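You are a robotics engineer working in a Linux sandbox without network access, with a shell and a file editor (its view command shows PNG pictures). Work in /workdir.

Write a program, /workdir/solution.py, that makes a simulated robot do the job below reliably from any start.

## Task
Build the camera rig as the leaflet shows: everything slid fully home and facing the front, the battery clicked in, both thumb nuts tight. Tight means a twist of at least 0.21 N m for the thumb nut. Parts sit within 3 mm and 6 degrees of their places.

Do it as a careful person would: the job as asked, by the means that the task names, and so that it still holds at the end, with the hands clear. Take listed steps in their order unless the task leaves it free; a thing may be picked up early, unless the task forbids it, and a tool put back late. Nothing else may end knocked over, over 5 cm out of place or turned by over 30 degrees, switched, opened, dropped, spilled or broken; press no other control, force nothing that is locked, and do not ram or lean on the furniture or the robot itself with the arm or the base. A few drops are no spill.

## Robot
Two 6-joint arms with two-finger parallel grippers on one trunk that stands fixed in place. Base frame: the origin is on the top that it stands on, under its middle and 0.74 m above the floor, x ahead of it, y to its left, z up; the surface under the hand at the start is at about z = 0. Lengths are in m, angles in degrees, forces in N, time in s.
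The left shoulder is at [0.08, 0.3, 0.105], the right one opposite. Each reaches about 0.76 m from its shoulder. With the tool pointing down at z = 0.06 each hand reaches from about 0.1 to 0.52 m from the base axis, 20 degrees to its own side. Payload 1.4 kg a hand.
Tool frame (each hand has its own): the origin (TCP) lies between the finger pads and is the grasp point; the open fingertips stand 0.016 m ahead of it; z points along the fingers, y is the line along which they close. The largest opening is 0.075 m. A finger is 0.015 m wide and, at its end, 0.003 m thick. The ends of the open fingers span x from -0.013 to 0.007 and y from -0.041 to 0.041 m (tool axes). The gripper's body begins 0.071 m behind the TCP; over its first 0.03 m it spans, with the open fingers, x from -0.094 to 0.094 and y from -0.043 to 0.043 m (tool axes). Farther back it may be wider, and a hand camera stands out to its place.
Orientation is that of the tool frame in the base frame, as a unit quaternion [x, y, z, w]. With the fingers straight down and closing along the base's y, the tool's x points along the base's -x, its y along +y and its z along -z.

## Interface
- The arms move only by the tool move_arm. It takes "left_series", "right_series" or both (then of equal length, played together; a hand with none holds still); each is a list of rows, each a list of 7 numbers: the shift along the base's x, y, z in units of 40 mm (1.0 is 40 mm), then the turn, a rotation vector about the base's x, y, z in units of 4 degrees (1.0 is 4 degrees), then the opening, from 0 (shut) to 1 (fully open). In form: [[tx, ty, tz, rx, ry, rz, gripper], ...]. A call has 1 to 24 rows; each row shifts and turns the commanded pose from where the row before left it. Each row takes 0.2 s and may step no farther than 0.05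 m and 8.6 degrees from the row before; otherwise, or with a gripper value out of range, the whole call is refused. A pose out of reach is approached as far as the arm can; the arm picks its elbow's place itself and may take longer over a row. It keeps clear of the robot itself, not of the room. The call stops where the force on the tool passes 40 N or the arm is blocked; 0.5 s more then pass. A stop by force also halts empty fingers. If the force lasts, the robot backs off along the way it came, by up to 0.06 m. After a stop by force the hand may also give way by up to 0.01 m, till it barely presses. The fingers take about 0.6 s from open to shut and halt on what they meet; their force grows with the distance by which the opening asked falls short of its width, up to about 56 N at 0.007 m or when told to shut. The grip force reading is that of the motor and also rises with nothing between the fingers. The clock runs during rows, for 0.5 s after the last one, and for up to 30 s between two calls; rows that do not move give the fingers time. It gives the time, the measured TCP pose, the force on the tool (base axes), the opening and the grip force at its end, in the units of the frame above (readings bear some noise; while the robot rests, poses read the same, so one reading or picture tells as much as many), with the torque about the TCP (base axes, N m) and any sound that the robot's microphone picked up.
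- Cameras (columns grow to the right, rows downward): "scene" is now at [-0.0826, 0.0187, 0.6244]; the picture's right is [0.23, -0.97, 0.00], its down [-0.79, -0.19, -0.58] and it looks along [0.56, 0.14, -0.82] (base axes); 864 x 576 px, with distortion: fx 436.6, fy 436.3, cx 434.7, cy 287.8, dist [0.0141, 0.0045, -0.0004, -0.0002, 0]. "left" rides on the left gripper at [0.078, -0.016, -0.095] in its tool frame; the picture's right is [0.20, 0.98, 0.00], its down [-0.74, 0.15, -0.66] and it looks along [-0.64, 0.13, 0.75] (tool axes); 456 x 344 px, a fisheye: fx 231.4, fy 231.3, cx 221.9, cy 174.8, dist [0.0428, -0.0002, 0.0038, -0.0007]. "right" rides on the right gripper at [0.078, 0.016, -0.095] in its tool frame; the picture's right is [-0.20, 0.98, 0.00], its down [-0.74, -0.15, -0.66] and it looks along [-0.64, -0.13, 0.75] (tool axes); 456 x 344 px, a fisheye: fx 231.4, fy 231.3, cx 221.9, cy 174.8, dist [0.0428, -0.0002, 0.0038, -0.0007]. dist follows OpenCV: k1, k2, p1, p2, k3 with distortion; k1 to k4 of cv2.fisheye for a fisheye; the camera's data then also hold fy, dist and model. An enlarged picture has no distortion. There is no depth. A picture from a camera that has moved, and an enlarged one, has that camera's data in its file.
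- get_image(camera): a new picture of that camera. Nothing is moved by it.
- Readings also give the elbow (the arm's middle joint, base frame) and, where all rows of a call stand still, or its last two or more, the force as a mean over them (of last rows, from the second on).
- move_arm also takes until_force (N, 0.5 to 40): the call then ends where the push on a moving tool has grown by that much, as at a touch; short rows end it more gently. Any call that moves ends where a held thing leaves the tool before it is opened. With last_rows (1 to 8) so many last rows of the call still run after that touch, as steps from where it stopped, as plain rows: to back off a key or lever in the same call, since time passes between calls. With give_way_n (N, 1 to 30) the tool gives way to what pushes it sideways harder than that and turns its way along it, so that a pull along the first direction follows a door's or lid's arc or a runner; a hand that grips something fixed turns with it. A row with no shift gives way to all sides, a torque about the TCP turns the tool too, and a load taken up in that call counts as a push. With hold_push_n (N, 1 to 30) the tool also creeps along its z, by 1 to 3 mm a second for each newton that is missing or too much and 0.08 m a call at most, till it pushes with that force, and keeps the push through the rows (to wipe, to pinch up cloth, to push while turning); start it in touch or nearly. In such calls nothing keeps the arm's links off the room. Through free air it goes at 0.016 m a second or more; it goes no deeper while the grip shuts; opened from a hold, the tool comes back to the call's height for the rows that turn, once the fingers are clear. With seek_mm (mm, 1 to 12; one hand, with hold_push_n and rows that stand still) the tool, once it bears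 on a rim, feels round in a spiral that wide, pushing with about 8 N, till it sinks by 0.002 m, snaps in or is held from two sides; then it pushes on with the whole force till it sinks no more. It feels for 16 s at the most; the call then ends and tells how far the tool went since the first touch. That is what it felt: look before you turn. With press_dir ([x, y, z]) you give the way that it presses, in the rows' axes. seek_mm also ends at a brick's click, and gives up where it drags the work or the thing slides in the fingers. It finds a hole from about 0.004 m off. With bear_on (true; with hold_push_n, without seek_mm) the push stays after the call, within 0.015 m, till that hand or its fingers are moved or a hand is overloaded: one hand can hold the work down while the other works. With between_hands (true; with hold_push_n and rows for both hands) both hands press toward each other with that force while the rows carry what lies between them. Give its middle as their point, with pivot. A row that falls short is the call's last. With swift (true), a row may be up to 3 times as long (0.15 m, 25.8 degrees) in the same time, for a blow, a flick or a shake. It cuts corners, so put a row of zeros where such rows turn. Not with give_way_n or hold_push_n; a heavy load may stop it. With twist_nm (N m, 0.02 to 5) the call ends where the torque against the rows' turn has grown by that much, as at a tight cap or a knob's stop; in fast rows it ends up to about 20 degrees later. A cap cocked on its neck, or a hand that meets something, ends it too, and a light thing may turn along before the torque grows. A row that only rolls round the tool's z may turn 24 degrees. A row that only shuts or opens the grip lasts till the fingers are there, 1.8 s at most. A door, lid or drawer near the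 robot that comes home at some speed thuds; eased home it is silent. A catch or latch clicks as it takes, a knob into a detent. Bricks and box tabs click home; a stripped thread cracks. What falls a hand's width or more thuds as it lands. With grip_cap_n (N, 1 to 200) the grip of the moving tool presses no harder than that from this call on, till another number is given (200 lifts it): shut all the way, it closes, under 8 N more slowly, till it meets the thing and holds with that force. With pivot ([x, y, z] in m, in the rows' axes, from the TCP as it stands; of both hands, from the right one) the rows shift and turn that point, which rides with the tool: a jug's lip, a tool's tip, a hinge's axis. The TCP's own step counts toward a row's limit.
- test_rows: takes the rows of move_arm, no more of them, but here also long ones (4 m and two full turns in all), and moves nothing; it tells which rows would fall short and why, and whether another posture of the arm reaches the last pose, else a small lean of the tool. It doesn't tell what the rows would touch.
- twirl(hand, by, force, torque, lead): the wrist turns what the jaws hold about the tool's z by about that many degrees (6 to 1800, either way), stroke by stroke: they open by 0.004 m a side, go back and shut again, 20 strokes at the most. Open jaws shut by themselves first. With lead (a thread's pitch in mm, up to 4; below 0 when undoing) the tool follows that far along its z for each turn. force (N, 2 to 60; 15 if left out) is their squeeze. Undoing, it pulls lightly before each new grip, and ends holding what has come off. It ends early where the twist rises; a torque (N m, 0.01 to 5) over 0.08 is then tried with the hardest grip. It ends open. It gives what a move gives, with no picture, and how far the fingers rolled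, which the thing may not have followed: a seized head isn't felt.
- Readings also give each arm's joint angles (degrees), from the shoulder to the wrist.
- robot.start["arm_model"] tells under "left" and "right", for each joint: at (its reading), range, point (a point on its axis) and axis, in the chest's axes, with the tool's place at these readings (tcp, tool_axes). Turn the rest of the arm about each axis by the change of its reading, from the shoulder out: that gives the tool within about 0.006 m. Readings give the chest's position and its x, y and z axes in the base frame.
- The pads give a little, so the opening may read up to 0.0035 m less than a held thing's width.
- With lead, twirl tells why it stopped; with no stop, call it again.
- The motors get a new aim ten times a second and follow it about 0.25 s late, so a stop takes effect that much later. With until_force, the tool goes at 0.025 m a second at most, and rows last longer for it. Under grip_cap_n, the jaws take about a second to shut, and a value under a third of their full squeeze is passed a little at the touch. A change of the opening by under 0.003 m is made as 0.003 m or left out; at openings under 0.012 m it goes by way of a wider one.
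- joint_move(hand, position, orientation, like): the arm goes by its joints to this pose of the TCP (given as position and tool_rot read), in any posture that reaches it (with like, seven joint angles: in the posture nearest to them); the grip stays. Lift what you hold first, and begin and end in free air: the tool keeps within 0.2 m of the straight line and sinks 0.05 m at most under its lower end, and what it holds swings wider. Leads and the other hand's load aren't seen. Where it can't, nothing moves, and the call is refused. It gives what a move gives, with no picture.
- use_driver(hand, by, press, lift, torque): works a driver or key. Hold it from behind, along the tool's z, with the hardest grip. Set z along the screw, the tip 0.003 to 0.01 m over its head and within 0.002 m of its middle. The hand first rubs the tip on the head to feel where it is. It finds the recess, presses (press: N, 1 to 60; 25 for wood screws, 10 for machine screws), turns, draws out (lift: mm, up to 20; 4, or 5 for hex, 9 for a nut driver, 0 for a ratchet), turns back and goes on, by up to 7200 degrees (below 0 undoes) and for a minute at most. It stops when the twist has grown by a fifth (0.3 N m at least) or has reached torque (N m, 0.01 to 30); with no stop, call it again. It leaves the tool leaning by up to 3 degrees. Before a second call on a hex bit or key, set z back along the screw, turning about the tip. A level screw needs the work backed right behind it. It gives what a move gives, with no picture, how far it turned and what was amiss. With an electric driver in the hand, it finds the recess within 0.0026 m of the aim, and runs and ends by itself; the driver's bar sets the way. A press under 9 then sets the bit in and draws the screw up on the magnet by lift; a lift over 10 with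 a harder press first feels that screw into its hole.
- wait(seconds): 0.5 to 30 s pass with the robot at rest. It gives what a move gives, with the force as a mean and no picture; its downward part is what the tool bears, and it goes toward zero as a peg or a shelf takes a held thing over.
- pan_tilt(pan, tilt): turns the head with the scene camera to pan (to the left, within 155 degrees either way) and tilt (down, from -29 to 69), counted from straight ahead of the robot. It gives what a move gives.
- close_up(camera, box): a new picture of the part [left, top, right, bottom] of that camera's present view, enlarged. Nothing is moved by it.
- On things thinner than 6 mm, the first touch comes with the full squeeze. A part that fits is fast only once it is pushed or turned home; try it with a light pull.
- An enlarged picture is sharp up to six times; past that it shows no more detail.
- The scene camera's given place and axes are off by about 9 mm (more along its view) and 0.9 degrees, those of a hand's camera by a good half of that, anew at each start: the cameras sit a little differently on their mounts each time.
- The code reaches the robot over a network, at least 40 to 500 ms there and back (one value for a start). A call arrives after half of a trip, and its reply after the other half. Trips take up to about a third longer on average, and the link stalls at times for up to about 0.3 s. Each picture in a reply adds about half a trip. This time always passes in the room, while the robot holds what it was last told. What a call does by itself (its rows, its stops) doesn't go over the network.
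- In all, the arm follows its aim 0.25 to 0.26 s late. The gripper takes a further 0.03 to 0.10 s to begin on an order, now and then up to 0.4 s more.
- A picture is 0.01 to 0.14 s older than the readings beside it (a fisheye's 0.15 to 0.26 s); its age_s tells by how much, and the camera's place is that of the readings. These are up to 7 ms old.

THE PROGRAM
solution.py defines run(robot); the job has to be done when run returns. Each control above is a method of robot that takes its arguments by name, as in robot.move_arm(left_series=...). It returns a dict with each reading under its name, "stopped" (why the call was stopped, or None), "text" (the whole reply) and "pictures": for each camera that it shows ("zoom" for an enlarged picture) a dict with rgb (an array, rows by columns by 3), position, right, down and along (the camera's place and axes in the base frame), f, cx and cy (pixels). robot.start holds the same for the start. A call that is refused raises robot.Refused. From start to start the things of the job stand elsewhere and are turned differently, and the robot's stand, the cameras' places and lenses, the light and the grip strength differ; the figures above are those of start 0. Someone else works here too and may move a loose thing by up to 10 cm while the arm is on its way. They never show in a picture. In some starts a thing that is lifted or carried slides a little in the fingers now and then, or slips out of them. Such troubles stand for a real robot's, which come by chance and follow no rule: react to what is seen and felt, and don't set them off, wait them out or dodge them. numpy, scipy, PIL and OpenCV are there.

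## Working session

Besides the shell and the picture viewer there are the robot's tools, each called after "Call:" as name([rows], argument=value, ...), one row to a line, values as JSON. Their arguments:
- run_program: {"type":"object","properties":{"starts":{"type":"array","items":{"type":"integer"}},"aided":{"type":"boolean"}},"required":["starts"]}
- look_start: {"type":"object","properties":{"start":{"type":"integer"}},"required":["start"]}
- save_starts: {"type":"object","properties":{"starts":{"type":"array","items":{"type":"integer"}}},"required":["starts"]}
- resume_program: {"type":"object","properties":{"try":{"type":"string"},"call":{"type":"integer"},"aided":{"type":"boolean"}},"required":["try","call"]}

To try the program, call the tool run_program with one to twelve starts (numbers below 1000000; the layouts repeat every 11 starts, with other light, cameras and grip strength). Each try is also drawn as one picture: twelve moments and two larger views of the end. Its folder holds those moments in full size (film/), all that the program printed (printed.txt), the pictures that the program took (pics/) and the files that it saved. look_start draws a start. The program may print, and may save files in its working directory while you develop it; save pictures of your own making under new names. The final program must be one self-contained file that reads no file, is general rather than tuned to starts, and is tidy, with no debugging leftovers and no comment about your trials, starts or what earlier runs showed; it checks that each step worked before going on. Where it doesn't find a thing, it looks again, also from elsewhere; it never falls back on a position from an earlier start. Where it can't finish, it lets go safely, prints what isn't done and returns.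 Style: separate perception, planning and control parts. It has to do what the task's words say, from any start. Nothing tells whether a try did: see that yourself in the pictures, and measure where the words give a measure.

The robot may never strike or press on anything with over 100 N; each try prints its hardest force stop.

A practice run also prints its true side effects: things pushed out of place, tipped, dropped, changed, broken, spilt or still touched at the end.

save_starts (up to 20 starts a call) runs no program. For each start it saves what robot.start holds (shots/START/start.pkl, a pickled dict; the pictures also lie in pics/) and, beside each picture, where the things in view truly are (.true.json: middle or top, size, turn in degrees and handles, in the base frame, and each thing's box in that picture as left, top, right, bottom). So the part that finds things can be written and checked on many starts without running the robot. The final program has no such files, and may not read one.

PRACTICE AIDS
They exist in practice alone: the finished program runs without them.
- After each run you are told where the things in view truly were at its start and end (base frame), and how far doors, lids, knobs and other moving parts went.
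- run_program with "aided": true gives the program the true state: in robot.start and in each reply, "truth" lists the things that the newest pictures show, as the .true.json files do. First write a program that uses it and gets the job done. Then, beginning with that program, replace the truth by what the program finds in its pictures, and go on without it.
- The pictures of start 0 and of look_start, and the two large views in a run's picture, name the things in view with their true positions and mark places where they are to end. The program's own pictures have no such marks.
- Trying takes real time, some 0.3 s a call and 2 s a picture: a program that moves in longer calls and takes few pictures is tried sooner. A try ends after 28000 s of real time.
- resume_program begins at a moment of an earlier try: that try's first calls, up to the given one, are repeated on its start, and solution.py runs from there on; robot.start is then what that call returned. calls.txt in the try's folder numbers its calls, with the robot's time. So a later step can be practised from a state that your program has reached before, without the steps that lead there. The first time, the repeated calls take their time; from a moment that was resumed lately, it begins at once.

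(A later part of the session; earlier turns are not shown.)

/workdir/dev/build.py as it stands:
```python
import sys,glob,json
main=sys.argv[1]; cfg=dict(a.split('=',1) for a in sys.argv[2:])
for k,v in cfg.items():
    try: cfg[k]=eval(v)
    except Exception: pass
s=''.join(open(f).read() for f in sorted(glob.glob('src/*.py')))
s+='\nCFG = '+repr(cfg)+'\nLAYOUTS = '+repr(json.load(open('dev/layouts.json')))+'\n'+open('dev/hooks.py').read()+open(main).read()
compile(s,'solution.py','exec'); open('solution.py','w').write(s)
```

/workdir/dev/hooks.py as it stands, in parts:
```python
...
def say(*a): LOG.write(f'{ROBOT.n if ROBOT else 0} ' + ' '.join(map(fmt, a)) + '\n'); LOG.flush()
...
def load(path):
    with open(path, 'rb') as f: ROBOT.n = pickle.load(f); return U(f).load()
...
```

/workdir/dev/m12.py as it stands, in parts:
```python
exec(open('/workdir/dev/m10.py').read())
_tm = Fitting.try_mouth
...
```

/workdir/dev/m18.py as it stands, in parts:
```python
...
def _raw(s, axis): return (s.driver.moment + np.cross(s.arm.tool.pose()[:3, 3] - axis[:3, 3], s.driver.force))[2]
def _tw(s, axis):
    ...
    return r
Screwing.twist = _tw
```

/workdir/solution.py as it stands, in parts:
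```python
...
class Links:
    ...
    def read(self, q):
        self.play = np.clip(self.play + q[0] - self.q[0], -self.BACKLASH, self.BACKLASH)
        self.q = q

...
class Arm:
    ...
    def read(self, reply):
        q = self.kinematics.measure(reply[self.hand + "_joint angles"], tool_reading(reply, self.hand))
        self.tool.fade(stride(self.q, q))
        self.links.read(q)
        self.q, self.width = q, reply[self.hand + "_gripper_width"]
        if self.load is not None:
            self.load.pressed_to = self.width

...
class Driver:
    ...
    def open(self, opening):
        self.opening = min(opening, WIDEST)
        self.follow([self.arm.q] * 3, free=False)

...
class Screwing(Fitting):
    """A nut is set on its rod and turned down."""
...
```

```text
  File "solution.py", line 3570, in run
    self.work_with(holder or self.handler.fetch(self.body, self.joint, self.host))
                             ~~~~~~~~~~~~~~~~~~^^^^^^^^^^^^^^^^^^^^^^^^^^^^^^^^^^
  File "solution.py", line 3303, in fetch
    if not self.begin(leg):
           ~~~~~~~~~~^^^^^
  File "solution.py", line 3285, in begin
    return self.pick(leg.body, leg.pick, leg.pick.grasp.pinch.soft and leg.seat_symmetry is not None)
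           ~~~~~~~~~^^^^^^^^^^^^^^^^^^^^^^^^^^^^^^^^^^^^^^^^^^^^^^^^^^^^^^^^^^^^^^^^^^^^^^^^^^^^^^^^^
  File "solution.py", line 3191, in pick
    self.seize(body, hold, gently)
    ~~~~~~~~~~^^^^^^^^^^^^^^^^^^^^
  File "solution.py", line 3936, in g
    r = f(*a, **k); t = after(r, *a, **k)
                        ~~~~~^^^^^^^^^^^^
  File "solution.py", line 3958, in <lambda>
    spy(Handler, 'seize', lambda r, s, b, h, *a: None if b.joint else (f'{h.arm.width/MM:.1f}/{h.grasp.pinch.width}', ROBOT.last[h.arm.hand + '_grasp_force']))
                                                                                                                      ^^^^^^^^^^
AttributeError: 'NoneType' object has no attribute 'last'

start 215: the program crashed; ended at 192 s after 94 calls; force stops 0; side effects: vr camera is still touched; picture: runs/090_start215/film.png
truly, at the start (base frame, m): rig stand middle [0.407, 0.159, 0.082], turned -135.0 degrees; compact camera middle [0.553, 0.317, 0.035], turned -166.0 degrees; lens hood middle [0.528, 0.456, 0.025], turned 108.0 degrees; wooden grip middle [0.693, 0.392, 0.048], turned 50.0 degrees; wooden grip middle [0.16, -0.058, 0.048], turned 81.0 degrees; top bar middle [0.268, 0.426, 0.009], turned -127.0 degrees; camera light middle [0.09, -0.102, 0.03], turned -56.0 degrees; colour filter middle [0.243, 0.019, 0.034], turned -123.0 degrees; shotgun microphone middle [0.264, -0.097, 0.024], turned -170.0 degrees; foam windshield middle [0.105, 0.153, 0.015], turned -17.0 degrees; camera battery middle [0.422, 0.411, 0.008], turned 123.0 degrees; thumb nut middle [0.343, 0.273, 0.008], turned -114.0 degrees; thumb nut middle [0.245, 0.145, 0.008], turned -112.0 degrees; filter holder middle [0.243, 0.019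, 0.011], turned -123.0 degrees; rig leaflet middle [0.575, -0.01, 0.273], turned -135.0 degrees
truly, at the end (base frame, m): rig stand middle [0.407, 0.159, 0.082], turned -135.0 degrees; compact camera middle [0.552, 0.316, 0.035], turned -165.0 degrees; lens hood middle [0.528, 0.456, 0.025], turned 108.0 degrees; wooden grip middle [0.693, 0.392, 0.048], turned 50.0 degrees; wooden grip middle [0.16, -0.058, 0.048], turned 81.0 degrees; top bar middle [0.268, 0.426, 0.009], turned -127.0 degrees; camera light middle [0.09, -0.102, 0.03], turned -56.0 degrees; colour filter middle [0.243, 0.019, 0.034], turned -123.0 degrees; shotgun microphone middle [0.264, -0.097, 0.024], turned -170.0 degrees; foam windshield middle [0.105, 0.153, 0.015], turned -17.0 degrees; camera battery middle [0.422, 0.411, 0.008], turned 123.0 degrees; thumb nut middle [0.343, 0.273, 0.008], turned -114.0 degrees; thumb nut middle [0.245, 0.145, 0.008], turned -112.0 degrees; rig leaflet middle [0.575, -0.01, 0.273], turned -135.0 degrees; filter holder middle [0.243, 0.019, 0.011], turned -123.0 degrees
Traceback (most recent call last):
  File "solution.py", line 3904, in run
    Job(robot).run()
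    ~~~~~~~~~~~~~~^^
  File "solution.py", line 3897, in run
    self.build()
    ~~~~~~~~~~^^
  File "solution.py", line 3880, in build
    if not self.persist(lambda: self.fit(joint, 1.5 * MM), self.ATTEMPTS):
           ~~~~~~~~~~~~^^^^^^^^^^^^^^^^^^^^^^^^^^^^^^^^^^^^^^^^^^^^^^^^^^
  File "solution.py", line 4063, in _p
    return _persist(s, act, attempts)
  File "solution.py", line 3815, in persist
    action()
    ~~~~~~^^
  File "solution.py", line 4060, in act
    try: action()
         ~~~~~~^^
  File "solution.py", line 3880, in <lambda>
    if not self.persist(lambda: self.fit(joint, 1.5 * MM), self.ATTEMPTS):
                                ~~~~~~~~^^^^^^^^^^^^^^^^^
  File "solution.py", line 3863, in fit
    fitting.run(tolerance)
    ~~~~~~~~~~~^^^^^^^^^^^
  File "solution.py", line 3570, in run
    self.work_with(holder or self.handler.fetch(self.body, self.joint, self.host))
                             ~~~~~~~~~~~~~~~~~~^^^^^^^^^^^^^^^^^^^^^^^^^^^^^^^^^^
  File "solution.py", line 3303, in fetch
    if not self.begin(leg):
           ~~~~~~~~~~^^^^^
  File "solution.py", line 3285, in begin
    return self.pick(leg.body, leg.pick, leg.pick.grasp.pinch.soft and leg.seat_symmetry is not None)
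           ~~~~~~~~~^^^^^^^^^^^^^^^^^^^^^^^^^^^^^^^^^^^^^^^^^^^^^^^^^^^^^^^^^^^^^^^^^^^^^^^^^^^^^^^^^
  File "solution.py", line 3191, in pick
    self.seize(body, hold, gently)
    ~~~~~~~~~~^^^^^^^^^^^^^^^^^^^^
  File "solution.py", line 3936, in g
    r = f(*a, **k); t = after(r, *a, **k)
                        ~~~~~^^^^^^^^^^^^
  File "solution.py", line 3958, in <lambda>
    spy(Handler, 'seize', lambda r, s, b, h, *a: None if b.joint else (f'{h.arm.width/MM:.1f}/{h.grasp.pinch.width}', ROBOT.last[h.arm.hand + '_grasp_force']))
                                                                                                                      ^^^^^^^^^^
AttributeError: 'NoneType' object has no attribute 'last'

start 216: the program crashed; ended at 223 s after 96 calls; force stops 0; side effects: vr camera is still touched; picture: runs/090_start216/film.png
truly, at the start (base frame, m): rig stand middle [0.537, 0.11, 0.082], turned -142.0 degrees; compact camera middle [0.647, 0.291, 0.035], turned -131.0 degrees; lens hood middle [0.745, 0.374, 0.025], turned 4.0 degrees; wooden grip middle [0.626, 0.391, 0.048], turned -84.0 degrees; wooden grip middle [0.371, -0.278, 0.048], turned 128.0 degrees; top bar middle [0.341, 0.271, 0.009], turned 31.0 degrees; camera light middle [0.129, -0.133, 0.03], turned 24.0 degrees; colour filter middle [0.369, -0.058, 0.034], turned -116.0 degrees; shotgun microphone middle [0.271, -0.132, 0.024], turned -129.0 degrees; foam windshield middle [0.21, 0.102, 0.015], turned -19.0 degrees; camera battery middle [0.558, 0.358, 0.008], turned -6.0 degrees; thumb nut middle [0.459, 0.246, 0.008], turned -62.0 degrees; thumb nut middle [0.389, 0.138, 0.008], turned 114.0 degrees; filter holder middle [0.369, -0.058, 0.011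], turned -116.0 degrees; rig leaflet middle [0.681, -0.045, 0.273], turned -135.0 degrees
truly, at the end (base frame, m): rig stand middle [0.537, 0.11, 0.082], turned -142.0 degrees; compact camera middle [0.647, 0.29, 0.035], turned -131.0 degrees; lens hood middle [0.745, 0.374, 0.025], turned 4.0 degrees; wooden grip middle [0.626, 0.391, 0.048], turned -84.0 degrees; wooden grip middle [0.371, -0.278, 0.048], turned 128.0 degrees; top bar middle [0.341, 0.271, 0.009], turned 31.0 degrees; camera light middle [0.129, -0.133, 0.03], turned 24.0 degrees; colour filter middle [0.369, -0.058, 0.034], turned -116.0 degrees; shotgun microphone middle [0.271, -0.132, 0.024], turned -129.0 degrees; foam windshield middle [0.21, 0.102, 0.015], turned -19.0 degrees; camera battery middle [0.558, 0.358, 0.008], turned -6.0 degrees; thumb nut middle [0.459, 0.246, 0.008], turned -62.0 degrees; thumb nut middle [0.389, 0.138, 0.008], turned 114.0 degrees; rig leaflet middle [0.681, -0.045, 0.273], turned -135.0 degrees; filter holder middle [0.369, -0.058, 0.011], turned -116.0 degrees
Setback: a pose is out of the left arm's reach.
Traceback (most recent call last):
  File "solution.py", line 3904, in run
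    Job(robot).run()
    ~~~~~~~~~~~~~~^^
  File "solution.py", line 3897, in run
    self.build()
    ~~~~~~~~~~^^
  File "solution.py", line 3880, in build
    if not self.persist(lambda: self.fit(joint, 1.5 * MM), self.ATTEMPTS):
           ~~~~~~~~~~~~^^^^^^^^^^^^^^^^^^^^^^^^^^^^^^^^^^^^^^^^^^^^^^^^^^
  File "solution.py", line 4063, in _p
    return _persist(s, act, attempts)
  File "solution.py", line 3815, in persist
    action()
    ~~~~~~^^
  File "solution.py", line 4060, in act
    try: action()
         ~~~~~~^^
  File "solution.py", line 3880, in <lambda>
    if not self.persist(lambda: self.fit(joint, 1.5 * MM), self.ATTEMPTS):
                                ~~~~~~~~^^^^^^^^^^^^^^^^^
  File "solution.py", line 3863, in fit
    fitting.run(tolerance)
    ~~~~~~~~~~~^^^^^^^^^^^
  File "solution.py", line 3570, in run
    self.work_with(holder or self.handler.fetch(self.body, self.joint, self.host))
                             ~~~~~~~~~~~~~~~~~~^^^^^^^^^^^^^^^^^^^^^^^^^^^^^^^^^^
  File "solution.py", line 3303, in fetch
    if not self.begin(leg):
           ~~~~~~~~~~^^^^^
  File "solution.py", line 3285, in begin
    return self.pick(leg.body, leg.pick, leg.pick.grasp.pinch.soft and leg.seat_symmetry is not None)
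           ~~~~~~~~~^^^^^^^^^^^^^^^^^^^^^^^^^^^^^^^^^^^^^^^^^^^^^^^^^^^^^^^^^^^^^^^^^^^^^^^^^^^^^^^^^
  File "solution.py", line 3191, in pick
    self.seize(body, hold, gently)
    ~~~~~~~~~~^^^^^^^^^^^^^^^^^^^^
  File "solution.py", line 3936, in g
    r = f(*a, **k); t = after(r, *a, **k)
                        ~~~~~^^^^^^^^^^^^
  File "solution.py", line 3958, in <lambda>
    spy(Handler, 'seize', lambda r, s, b, h, *a: None if b.joint else (f'{h.arm.width/MM:.1f}/{h.grasp.pinch.width}', ROBOT.last[h.arm.hand + '_grasp_force']))
                                                                                                                      ^^^^^^^^^^
AttributeError: 'NoneType' object has no attribute 'last'

start 217: the program crashed; ended at 158 s after 82 calls; force stops 0; side effects: vr camera is still touched; picture: runs/090_start217/film.png
truly, at the start (base frame, m): rig stand middle [0.446, -0.181, 0.082], turned -40.0 degrees; compact camera middle [0.28, -0.008, 0.035], turned -20.0 degrees; lens hood middle [0.126, 0.071, 0.025], turned -43.0 degrees; wooden grip middle [0.107, -0.121, 0.048], turned 58.0 degrees; wooden grip middle [0.609, -0.248, 0.048], turned -140.0 degrees; top bar middle [0.233, -0.294, 0.009], turned -51.0 degrees; camera light middle [0.717, -0.523, 0.03], turned 125.0 degrees; colour filter middle [0.602, -0.354, 0.034], turned -58.0 degrees; shotgun microphone middle [0.642, -0.46, 0.024], turned -108.0 degrees; foam windshield middle [0.359, -0.436, 0.015], turned 124.0 degrees; camera battery middle [0.229, -0.11, 0.008], turned -20.0 degrees; thumb nut middle [0.324, -0.251, 0.008], turned -9.0 degrees; thumb nut middle [0.423, -0.349, 0.008], turned -30.0 degrees; rig leaflet middle [0.611, -0.029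, 0.273], turned -45.0 degrees
truly, at the end (base frame, m): rig stand middle [0.446, -0.181, 0.082], turned -40.0 degrees; compact camera middle [0.28, -0.008, 0.035], turned -20.0 degrees; lens hood middle [0.126, 0.071, 0.025], turned -43.0 degrees; wooden grip middle [0.107, -0.121, 0.048], turned 58.0 degrees; wooden grip middle [0.609, -0.248, 0.048], turned -140.0 degrees; top bar middle [0.233, -0.294, 0.009], turned -51.0 degrees; camera light middle [0.717, -0.523, 0.03], turned 125.0 degrees; colour filter middle [0.602, -0.354, 0.034], turned -58.0 degrees; shotgun microphone middle [0.642, -0.46, 0.024], turned -108.0 degrees; foam windshield middle [0.359, -0.436, 0.015], turned 124.0 degrees; camera battery middle [0.229, -0.11, 0.008], turned -20.0 degrees; thumb nut middle [0.324, -0.251, 0.008], turned -9.0 degrees; thumb nut middle [0.423, -0.349, 0.008], turned -30.0 degrees; rig leaflet middle [0.611, -0.029, 0.273], turned -45.0 degrees
Traceback (most recent call last):
  File "solution.py", line 3904, in run
    Job(robot).run()
    ~~~~~~~~~~~~~~^^
  File "solution.py", line 3897, in run
    self.build()
    ~~~~~~~~~~^^
  File "solution.py", line 3880, in build
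    if not self.persist(lambda: self.fit(joint, 1.5 * MM), self.ATTEMPTS):
           ~~~~~~~~~~~~^^^^^^^^^^^^^^^^^^^^^^^^^^^^^^^^^^^^^^^^^^^^^^^^^^
  File "solution.py", line 4063, in _p
    return _persist(s, act, attempts)
  File "solution.py", line 3815, in persist
    action()
    ~~~~~~^^
  File "solution.py", line 4060, in act
    try: action()
         ~~~~~~^^
  File "solution.py", line 3880, in <lambda>
    if not self.persist(lambda: self.fit(joint, 1.5 * MM), self.ATTEMPTS):
                                ~~~~~~~~^^^^^^^^^^^^^^^^^
  File "solution.py", line 3863, in fit
    fitting.run(tolerance)
    ~~~~~~~~~~~^^^^^^^^^^^
  File "solution.py", line 3570, in run
    self.work_with(holder or self.handler.fetch(self.body, self.joint, self.host))
                             ~~~~~~~~~~~~~~~~~~^^^^^^^^^^^^^^^^^^^^^^^^^^^^^^^^^^
  File "solution.py", line 3303, in fetch
    if not self.begin(leg):
           ~~~~~~~~~~^^^^^
  File "solution.py", line 3285, in begin
    return self.pick(leg.body, leg.pick, leg.pick.grasp.pinch.soft and leg.seat_symmetry is not None)
           ~~~~~~~~~^^^^^^^^^^^^^^^^^^^^^^^^^^^^^^^^^^^^^^^^^^^^^^^^^^^^^^^^^^^^^^^^^^^^^^^^^^^^^^^^^
  File "solution.py", line 3191, in pick
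    self.seize(body, hold, gently)
    ~~~~~~~~~~^^^^^^^^^^^^^^^^^^^^
  File "solution.py", line 3936, in g
    r = f(*a, **k); t = after(r, *a, **k)
                        ~~~~~^^^^^^^^^^^^
  File "solution.py", line 3958, in <lambda>
    spy(Handler, 'seize', lambda r, s, b, h, *a: None if b.joint else (f'{h.arm.width/MM:.1f}/{h.grasp.pinch.width}', ROBOT.last[h.arm.hand + '_grasp_force']))
                                                                                                                      ^^^^^^^^^^
AttributeError: 'NoneType' object has no attribute 'last'

start 218: the program crashed; ended at 226 s after 92 calls; force stops 0; side effects: vr camera is still touched; picture: runs/090_start218/film.png
truly, at the start (base frame, m): rig stand middle [0.397, 0.092, 0.082], turned -133.0 degrees; compact camera middle [0.572, 0.258, 0.035], turned -150.0 degrees; lens hood middle [0.717, 0.306, 0.025], turned -55.0 degrees; wooden grip middle [0.711, 0.232, 0.048], turned 6.0 degrees; wooden grip middle [0.217, -0.159, 0.048], turned 76.0 degrees; top bar middle [0.298, 0.388, 0.009], turned -136.0 degrees; camera light middle [0.116, -0.125, 0.03], turned -169.0 degrees; colour filter middle [0.216, -0.034, 0.034], turned -131.0 degrees; shotgun microphone middle [0.021, -0.186, 0.024], turned 134.0 degrees; foam windshield middle [0.208, 0.216, 0.015], turned -60.0 degrees; camera battery middle [0.351, 0.227, 0.022], turned -129.0 degrees; thumb nut middle [0.389, 0.302, 0.008], turned -10.0 degrees; thumb nut middle [0.246, 0.135, 0.008], turned -4.0 degrees; filter holder middle [0.216, -0.034, 0.011], turned -131.0 degrees; rig leaflet middle [0.575, -0.08, 0.273], turned -135.0 degrees
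truly, at the end (base frame, m): rig stand middle [0.397, 0.092, 0.082], turned -133.0 degrees; compact camera middle [0.571, 0.258, 0.035], turned -150.0 degrees; lens hood middle [0.717, 0.306, 0.025], turned -55.0 degrees; wooden grip middle [0.711, 0.232, 0.048], turned 6.0 degrees; wooden grip middle [0.217, -0.159, 0.048], turned 76.0 degrees; top bar middle [0.298, 0.388, 0.009], turned -136.0 degrees; colour filter middle [0.216, -0.034, 0.034], turned -131.0 degrees; foam windshield middle [0.208, 0.216, 0.015], turned -60.0 degrees; camera battery middle [0.351, 0.227, 0.022], turned -129.0 degrees; thumb nut middle [0.389, 0.302, 0.008], turned -10.0 degrees; thumb nut middle [0.246, 0.135, 0.008], turned -4.0 degrees; rig leaflet middle [0.575, -0.08, 0.273], turned -135.0 degrees
Traceback (most recent call last):
  File "solution.py", line 3904, in run
    Job(robot).run()
    ~~~~~~~~~~~~~~^^
  File "solution.py", line 3897, in run
    self.build()
    ~~~~~~~~~~^^
  File "solution.py", line 3880, in build
    if not self.persist(lambda: self.fit(joint, 1.5 * MM), self.ATTEMPTS):
           ~~~~~~~~~~~~^^^^^^^^^^^^^^^^^^^^^^^^^^^^^^^^^^^^^^^^^^^^^^^^^^
  File "solution.py", line 4063, in _p
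    return _persist(s, act, attempts)
  File "solution.py", line 3815, in persist
    action()
    ~~~~~~^^
  File "solution.py", line 4060, in act
    try: action()
         ~~~~~~^^
  File "solution.py", line 3880, in <lambda>
    if not self.persist(lambda: self.fit(joint, 1.5 * MM), self.ATTEMPTS):
                                ~~~~~~~~^^^^^^^^^^^^^^^^^
  File "solution.py", line 3863, in fit
    fitting.run(tolerance)
    ~~~~~~~~~~~^^^^^^^^^^^
  File "solution.py", line 3570, in run
    self.work_with(holder or self.handler.fetch(self.body, self.joint, self.host))
                             ~~~~~~~~~~~~~~~~~~^^^^^^^^^^^^^^^^^^^^^^^^^^^^^^^^^^
  File "solution.py", line 3303, in fetch
    if not self.begin(leg):
           ~~~~~~~~~~^^^^^
  File "solution.py", line 3285, in begin
    return self.pick(leg.body, leg.pick, leg.pick.grasp.pinch.soft and leg.seat_symmetry is not None)
           ~~~~~~~~~^^^^^^^^^^^^^^^^^^^^^^^^^^^^^^^^^^^^^^^^^^^^^^^^^^^^^^^^^^^^^^^^^^^^^^^^^^^^^^^^^
  File "solution.py", line 3191, in pick
    self.seize(body, hold, gently)
    ~~~~~~~~~~^^^^^^^^^^^^^^^^^^^^
  File "solution.py", line 3936, in g
    r = f(*a, **k); t = after(r, *a, **k)
                        ~~~~~^^^^^^^^^^^^
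  File "solution.py", line 3958, in <lambda>
    spy(Handler, 'seize', lambda r, s, b, h, *a: None if b.joint else (f'{h.arm.width/MM:.1f}/{h.grasp.pinch.width}', ROBOT.last[h.arm.hand + '_grasp_force']))
                                                                                                                      ^^^^^^^^^^
AttributeError: 'NoneType' object has no attribute 'last'

start 219: the program crashed; ended at 177 s after 89 calls; force stops 0; side effects: vr camera is still touched; picture: runs/090_start219/film.png
truly, at the start (base frame, m): rig stand middle [0.434, 0.051, 0.082], turned -135.0 degrees; compact camera middle [0.622, 0.208, 0.035], turned 98.0 degrees; lens hood middle [0.594, 0.375, 0.025], turned -90.0 degrees; wooden grip middle [0.669, 0.323, 0.048], turned -17.0 degrees; wooden grip middle [0.13, -0.126, 0.048], turned 172.0 degrees; top bar middle [0.288, 0.246, 0.009], turned -123.0 degrees; camera light middle [0.352, -0.315, 0.03], turned 88.0 degrees; colour filter middle [0.284, -0.068, 0.034], turned -125.0 degrees; shotgun microphone middle [0.29, -0.175, 0.024], turned -71.0 degrees; foam windshield middle [0.151, 0.074, 0.015], turned 152.0 degrees; camera battery middle [0.52, 0.337, 0.008], turned -171.0 degrees; thumb nut middle [0.42, 0.217, 0.008], turned 100.0 degrees; thumb nut middle [0.275, 0.084, 0.008], turned -160.0 degrees; filter holder middle [0.284, -0.068, 0.011], turned -125.0 degrees; rig leaflet middle [0.611, -0.116, 0.273], turned -135.0 degrees
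truly, at the end (base frame, m): rig stand middle [0.434, 0.051, 0.082], turned -135.0 degrees; compact camera middle [0.618, 0.208, 0.035], turned 106.0 degrees; lens hood middle [0.594, 0.375, 0.025], turned -90.0 degrees; wooden grip middle [0.669, 0.323, 0.048], turned -17.0 degrees; wooden grip middle [0.13, -0.126, 0.048], turned 172.0 degrees; top bar middle [0.288, 0.246, 0.009], turned -123.0 degrees; camera light middle [0.352, -0.315, 0.03], turned 88.0 degrees; colour filter middle [0.284, -0.068, 0.034], turned -125.0 degrees; shotgun microphone middle [0.29, -0.175, 0.024], turned -71.0 degrees; foam windshield middle [0.151, 0.074, 0.015], turned 152.0 degrees; camera battery middle [0.52, 0.337, 0.008], turned -171.0 degrees; thumb nut middle [0.42, 0.217, 0.008], turned 100.0 degrees; thumb nut middle [0.275, 0.084, 0.008], turned -160.0 degrees; rig leaflet middle [0.611, -0.116, 0.273], turned -135.0 degrees; filter holder middle [0.284, -0.068, 0.011], turned -125.0 degrees
Traceback (most recent call last):
  File "solution.py", line 3904, in run
    Job(robot).run()
    ~~~~~~~~~~~~~~^^
  File "solution.py", line 3897, in run
    self.build()
    ~~~~~~~~~~^^
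  File "solution.py", line 3880, in build
    if not self.persist(lambda: self.fit(joint, 1.5 * MM), self.ATTEMPTS):
           ~~~~~~~~~~~~^^^^^^^^^^^^^^^^^^^^^^^^^^^^^^^^^^^^^^^^^^^^^^^^^^
  File "solution.py", line 4063, in _p
    return _persist(s, act, attempts)
  File "solution.py", line 3815, in persist
    action()
    ~~~~~~^^
  File "solution.py", line 4060, in act
    try: action()
         ~~~~~~^^
  File "solution.py", line 3880, in <lambda>
    if not self.persist(lambda: self.fit(joint, 1.5 * MM), self.ATTEMPTS):
                                ~~~~~~~~^^^^^^^^^^^^^^^^^
  File "solution.py", line 3863, in fit
    fitting.run(tolerance)
    ~~~~~~~~~~~^^^^^^^^^^^
  File "solution.py", line 3570, in run
    self.work_with(holder or self.handler.fetch(self.body, self.joint, self.host))
                             ~~~~~~~~~~~~~~~~~~^^^^^^^^^^^^^^^^^^^^^^^^^^^^^^^^^^
  File "solution.py", line 3303, in fetch
    if not self.begin(leg):
           ~~~~~~~~~~^^^^^
  File "solution.py", line 3285, in begin
    return self.pick(leg.body, leg.pick, leg.pick.grasp.pinch.soft and leg.seat_symmetry is not None)
           ~~~~~~~~~^^^^^^^^^^^^^^^^^^^^^^^^^^^^^^^^^^^^^^^^^^^^^^^^^^^^^^^^^^^^^^^^^^^^^^^^^^^^^^^^^
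  File "solution.py", line 3191, in pick
    self.seize(body, hold, gently)
    ~~~~~~~~~~^^^^^^^^^^^^^^^^^^^^
  File "solution.py", line 3936, in g
    r = f(*a, **k); t = after(r, *a, **k)
                        ~~~~~^^^^^^^^^^^^
  File "solution.py", line 3958, in <lambda>
    spy(Handler, 'seize', lambda r, s, b, h, *a: None if b.joint else (f'{h.arm.width/MM:.1f}/{h.grasp.pinch.width}', ROBOT.last[h.arm.hand + '_grasp_force']))
                                                                                                                      ^^^^^^^^^^
AttributeError: 'NoneType' object has no attribute 'last'

start 220: the program crashed; ended at 146 s after 75 calls; force stops 0; side effects: vr camera is still touched; picture: runs/090_start220/film.png
truly, at the start (base frame, m): rig stand middle [0.434, 0.018, 0.082], turned -137.0 degrees; compact camera middle [0.584, 0.206, 0.035], turned 171.0 degrees; lens hood middle [0.675, 0.124, 0.025], turned -105.0 degrees; wooden grip middle [0.452, 0.317, 0.048], turned -145.0 degrees; wooden grip middle [0.341, -0.185, 0.048], turned -126.0 degrees; top bar middle [0.207, 0.221, 0.009], turned -118.0 degrees; camera light middle [0.25, -0.198, 0.03], turned 55.0 degrees; colour filter middle [0.278, 0.066, 0.034], turned -164.0 degrees; shotgun microphone middle [0.19, -0.059, 0.024], turned 45.0 degrees; foam windshield middle [0.115, 0.043, 0.015], turned 119.0 degrees; camera battery middle [0.435, 0.208, 0.022], turned -126.0 degrees; thumb nut middle [0.359, 0.131, 0.008], turned -115.0 degrees; thumb nut middle [0.284, -0.093, 0.008], turned 44.0 degrees; filter holder middle [0.278, 0.066, 0.011], turned -164.0 degrees; rig leaflet middle [0.575, -0.151, 0.273], turned -135.0 degrees
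truly, at the end (base frame, m): rig stand middle [0.434, 0.018, 0.082], turned -137.0 degrees; compact camera middle [0.584, 0.206, 0.035], turned 171.0 degrees; lens hood middle [0.675, 0.124, 0.025], turned -105.0 degrees; wooden grip middle [0.452, 0.317, 0.048], turned -145.0 degrees; wooden grip middle [0.341, -0.185, 0.048], turned -126.0 degrees; top bar middle [0.207, 0.221, 0.009], turned -118.0 degrees; camera light middle [0.25, -0.198, 0.03], turned 55.0 degrees; colour filter middle [0.278, 0.066, 0.034], turned -164.0 degrees; shotgun microphone middle [0.19, -0.059, 0.024], turned 45.0 degrees; foam windshield middle [0.115, 0.043, 0.015], turned 119.0 degrees; camera battery middle [0.435, 0.208, 0.022], turned -126.0 degrees; thumb nut middle [0.359, 0.131, 0.008], turned -115.0 degrees; thumb nut middle [0.284, -0.093, 0.008], turned 44.0 degrees; filter holder middle [0.278, 0.066, 0.011], turned -164.0 degrees; rig leaflet middle [0.575, -0.151, 0.273], turned -135.0 degrees
Traceback (most recent call last):
  File "solution.py", line 3904, in run
    Job(robot).run()
    ~~~~~~~~~~~~~~^^
  File "solution.py", line 3897, in run
    self.build()
    ~~~~~~~~~~^^
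  File "solution.py", line 3880, in build
    if not self.persist(lambda: self.fit(joint, 1.5 * MM), self.ATTEMPTS):
           ~~~~~~~~~~~~^^^^^^^^^^^^^^^^^^^^^^^^^^^^^^^^^^^^^^^^^^^^^^^^^^
  File "solution.py", line 4063, in _p
    return _persist(s, act, attempts)
  File "solution.py", line 3815, in persist
    action()
    ~~~~~~^^
  File "solution.py", line 4060, in act
    try: action()
         ~~~~~~^^
  File "solution.py", line 3880, in <lambda>
    if not self.persist(lambda: self.fit(joint, 1.5 * MM), self.ATTEMPTS):
                                ~~~~~~~~^^^^^^^^^^^^^^^^^
  File "solution.py", line 3863, in fit
    fitting.run(tolerance)
    ~~~~~~~~~~~^^^^^^^^^^^
  File "solution.py", line 3570, in run
    self.work_with(holder or self.handler.fetch(self.body, self.joint, self.host))
                             ~~~~~~~~~~~~~~~~~~^^^^^^^^^^^^^^^^^^^^^^^^^^^^^^^^^^
  File "solution.py", line 3303, in fetch
    if not self.begin(leg):
           ~~~~~~~~~~^^^^^
  File "solution.py", line 3285, in begin
    return self.pick(leg.body, leg.pick, leg.pick.grasp.pinch.soft and leg.seat_symmetry is not None)
           ~~~~~~~~~^^^^^^^^^^^^^^^^^^^^^^^^^^^^^^^^^^^^^^^^^^^^^^^^^^^^^^^^^^^^^^^^^^^^^^^^^^^^^^^^^
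  File "solution.py", line 3191, in pick
    self.seize(body, hold, gently)
    ~~~~~~~~~~^^^^^^^^^^^^^^^^^^^^
  File "solution.py", line 3936, in g
    r = f(*a, **k); t = after(r, *a, **k)
                        ~~~~~^^^^^^^^^^^^
  File "solution.py", line 3958, in <lambda>
    spy(Handler, 'seize', lambda r, s, b, h, *a: None if b.joint else (f'{h.arm.width/MM:.1f}/{h.grasp.pinch.width}', ROBOT.last[h.arm.hand + '_grasp_force']))
                                                                                                                      ^^^^^^^^^^
AttributeError: 'NoneType' object has no attribute 'last'
```

```bash
cd /workdir && head -3 dev/m10.py && grep -n "^def run" dev/m10.py dev/hooks.py && python3 - <<'E'
s=open('dev/m18.py').read()
s=s.replace("Screwing.twist = _tw","""def _safe(s, axis):
    try: return _tw(s, axis)
    except Trouble: raise
    except Exception:
        say('DIAG FAILED', traceback.format_exc()); return _raw(s, axis)
Screwing.twist = _safe""")
open('dev/m18.py','w').write(open('dev/m10.py').read()+s)
E
python3 dev/build.py dev/m18.py draw=0 && grep -c "^def run" solution.py && cd /tmp && python3 - <<'E'
import runpy,pickle,glob
g=runpy.run_path('/workdir/solution.py')
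st=pickle.load(open(sorted(glob.glob('/workdir/shots/*/start.pkl'))[0],'rb'))
class R:
    start=st
    class Refused(Exception): pass
    def __getattr__(s,n):
        def f(**k): print('first call',n); raise SystemExit
        return f
try: g['run'](R())
except SystemExit: print('ROBOT set:', g['run'].__globals__['ROBOT'] is not None)
E
```

```text
class Stop(BaseException): pass
_fit = Job.fit
def _f(s, joint, tol):
dev/m10.py:13:def run(robot):
2
first call close_up
ROBOT set: True
```

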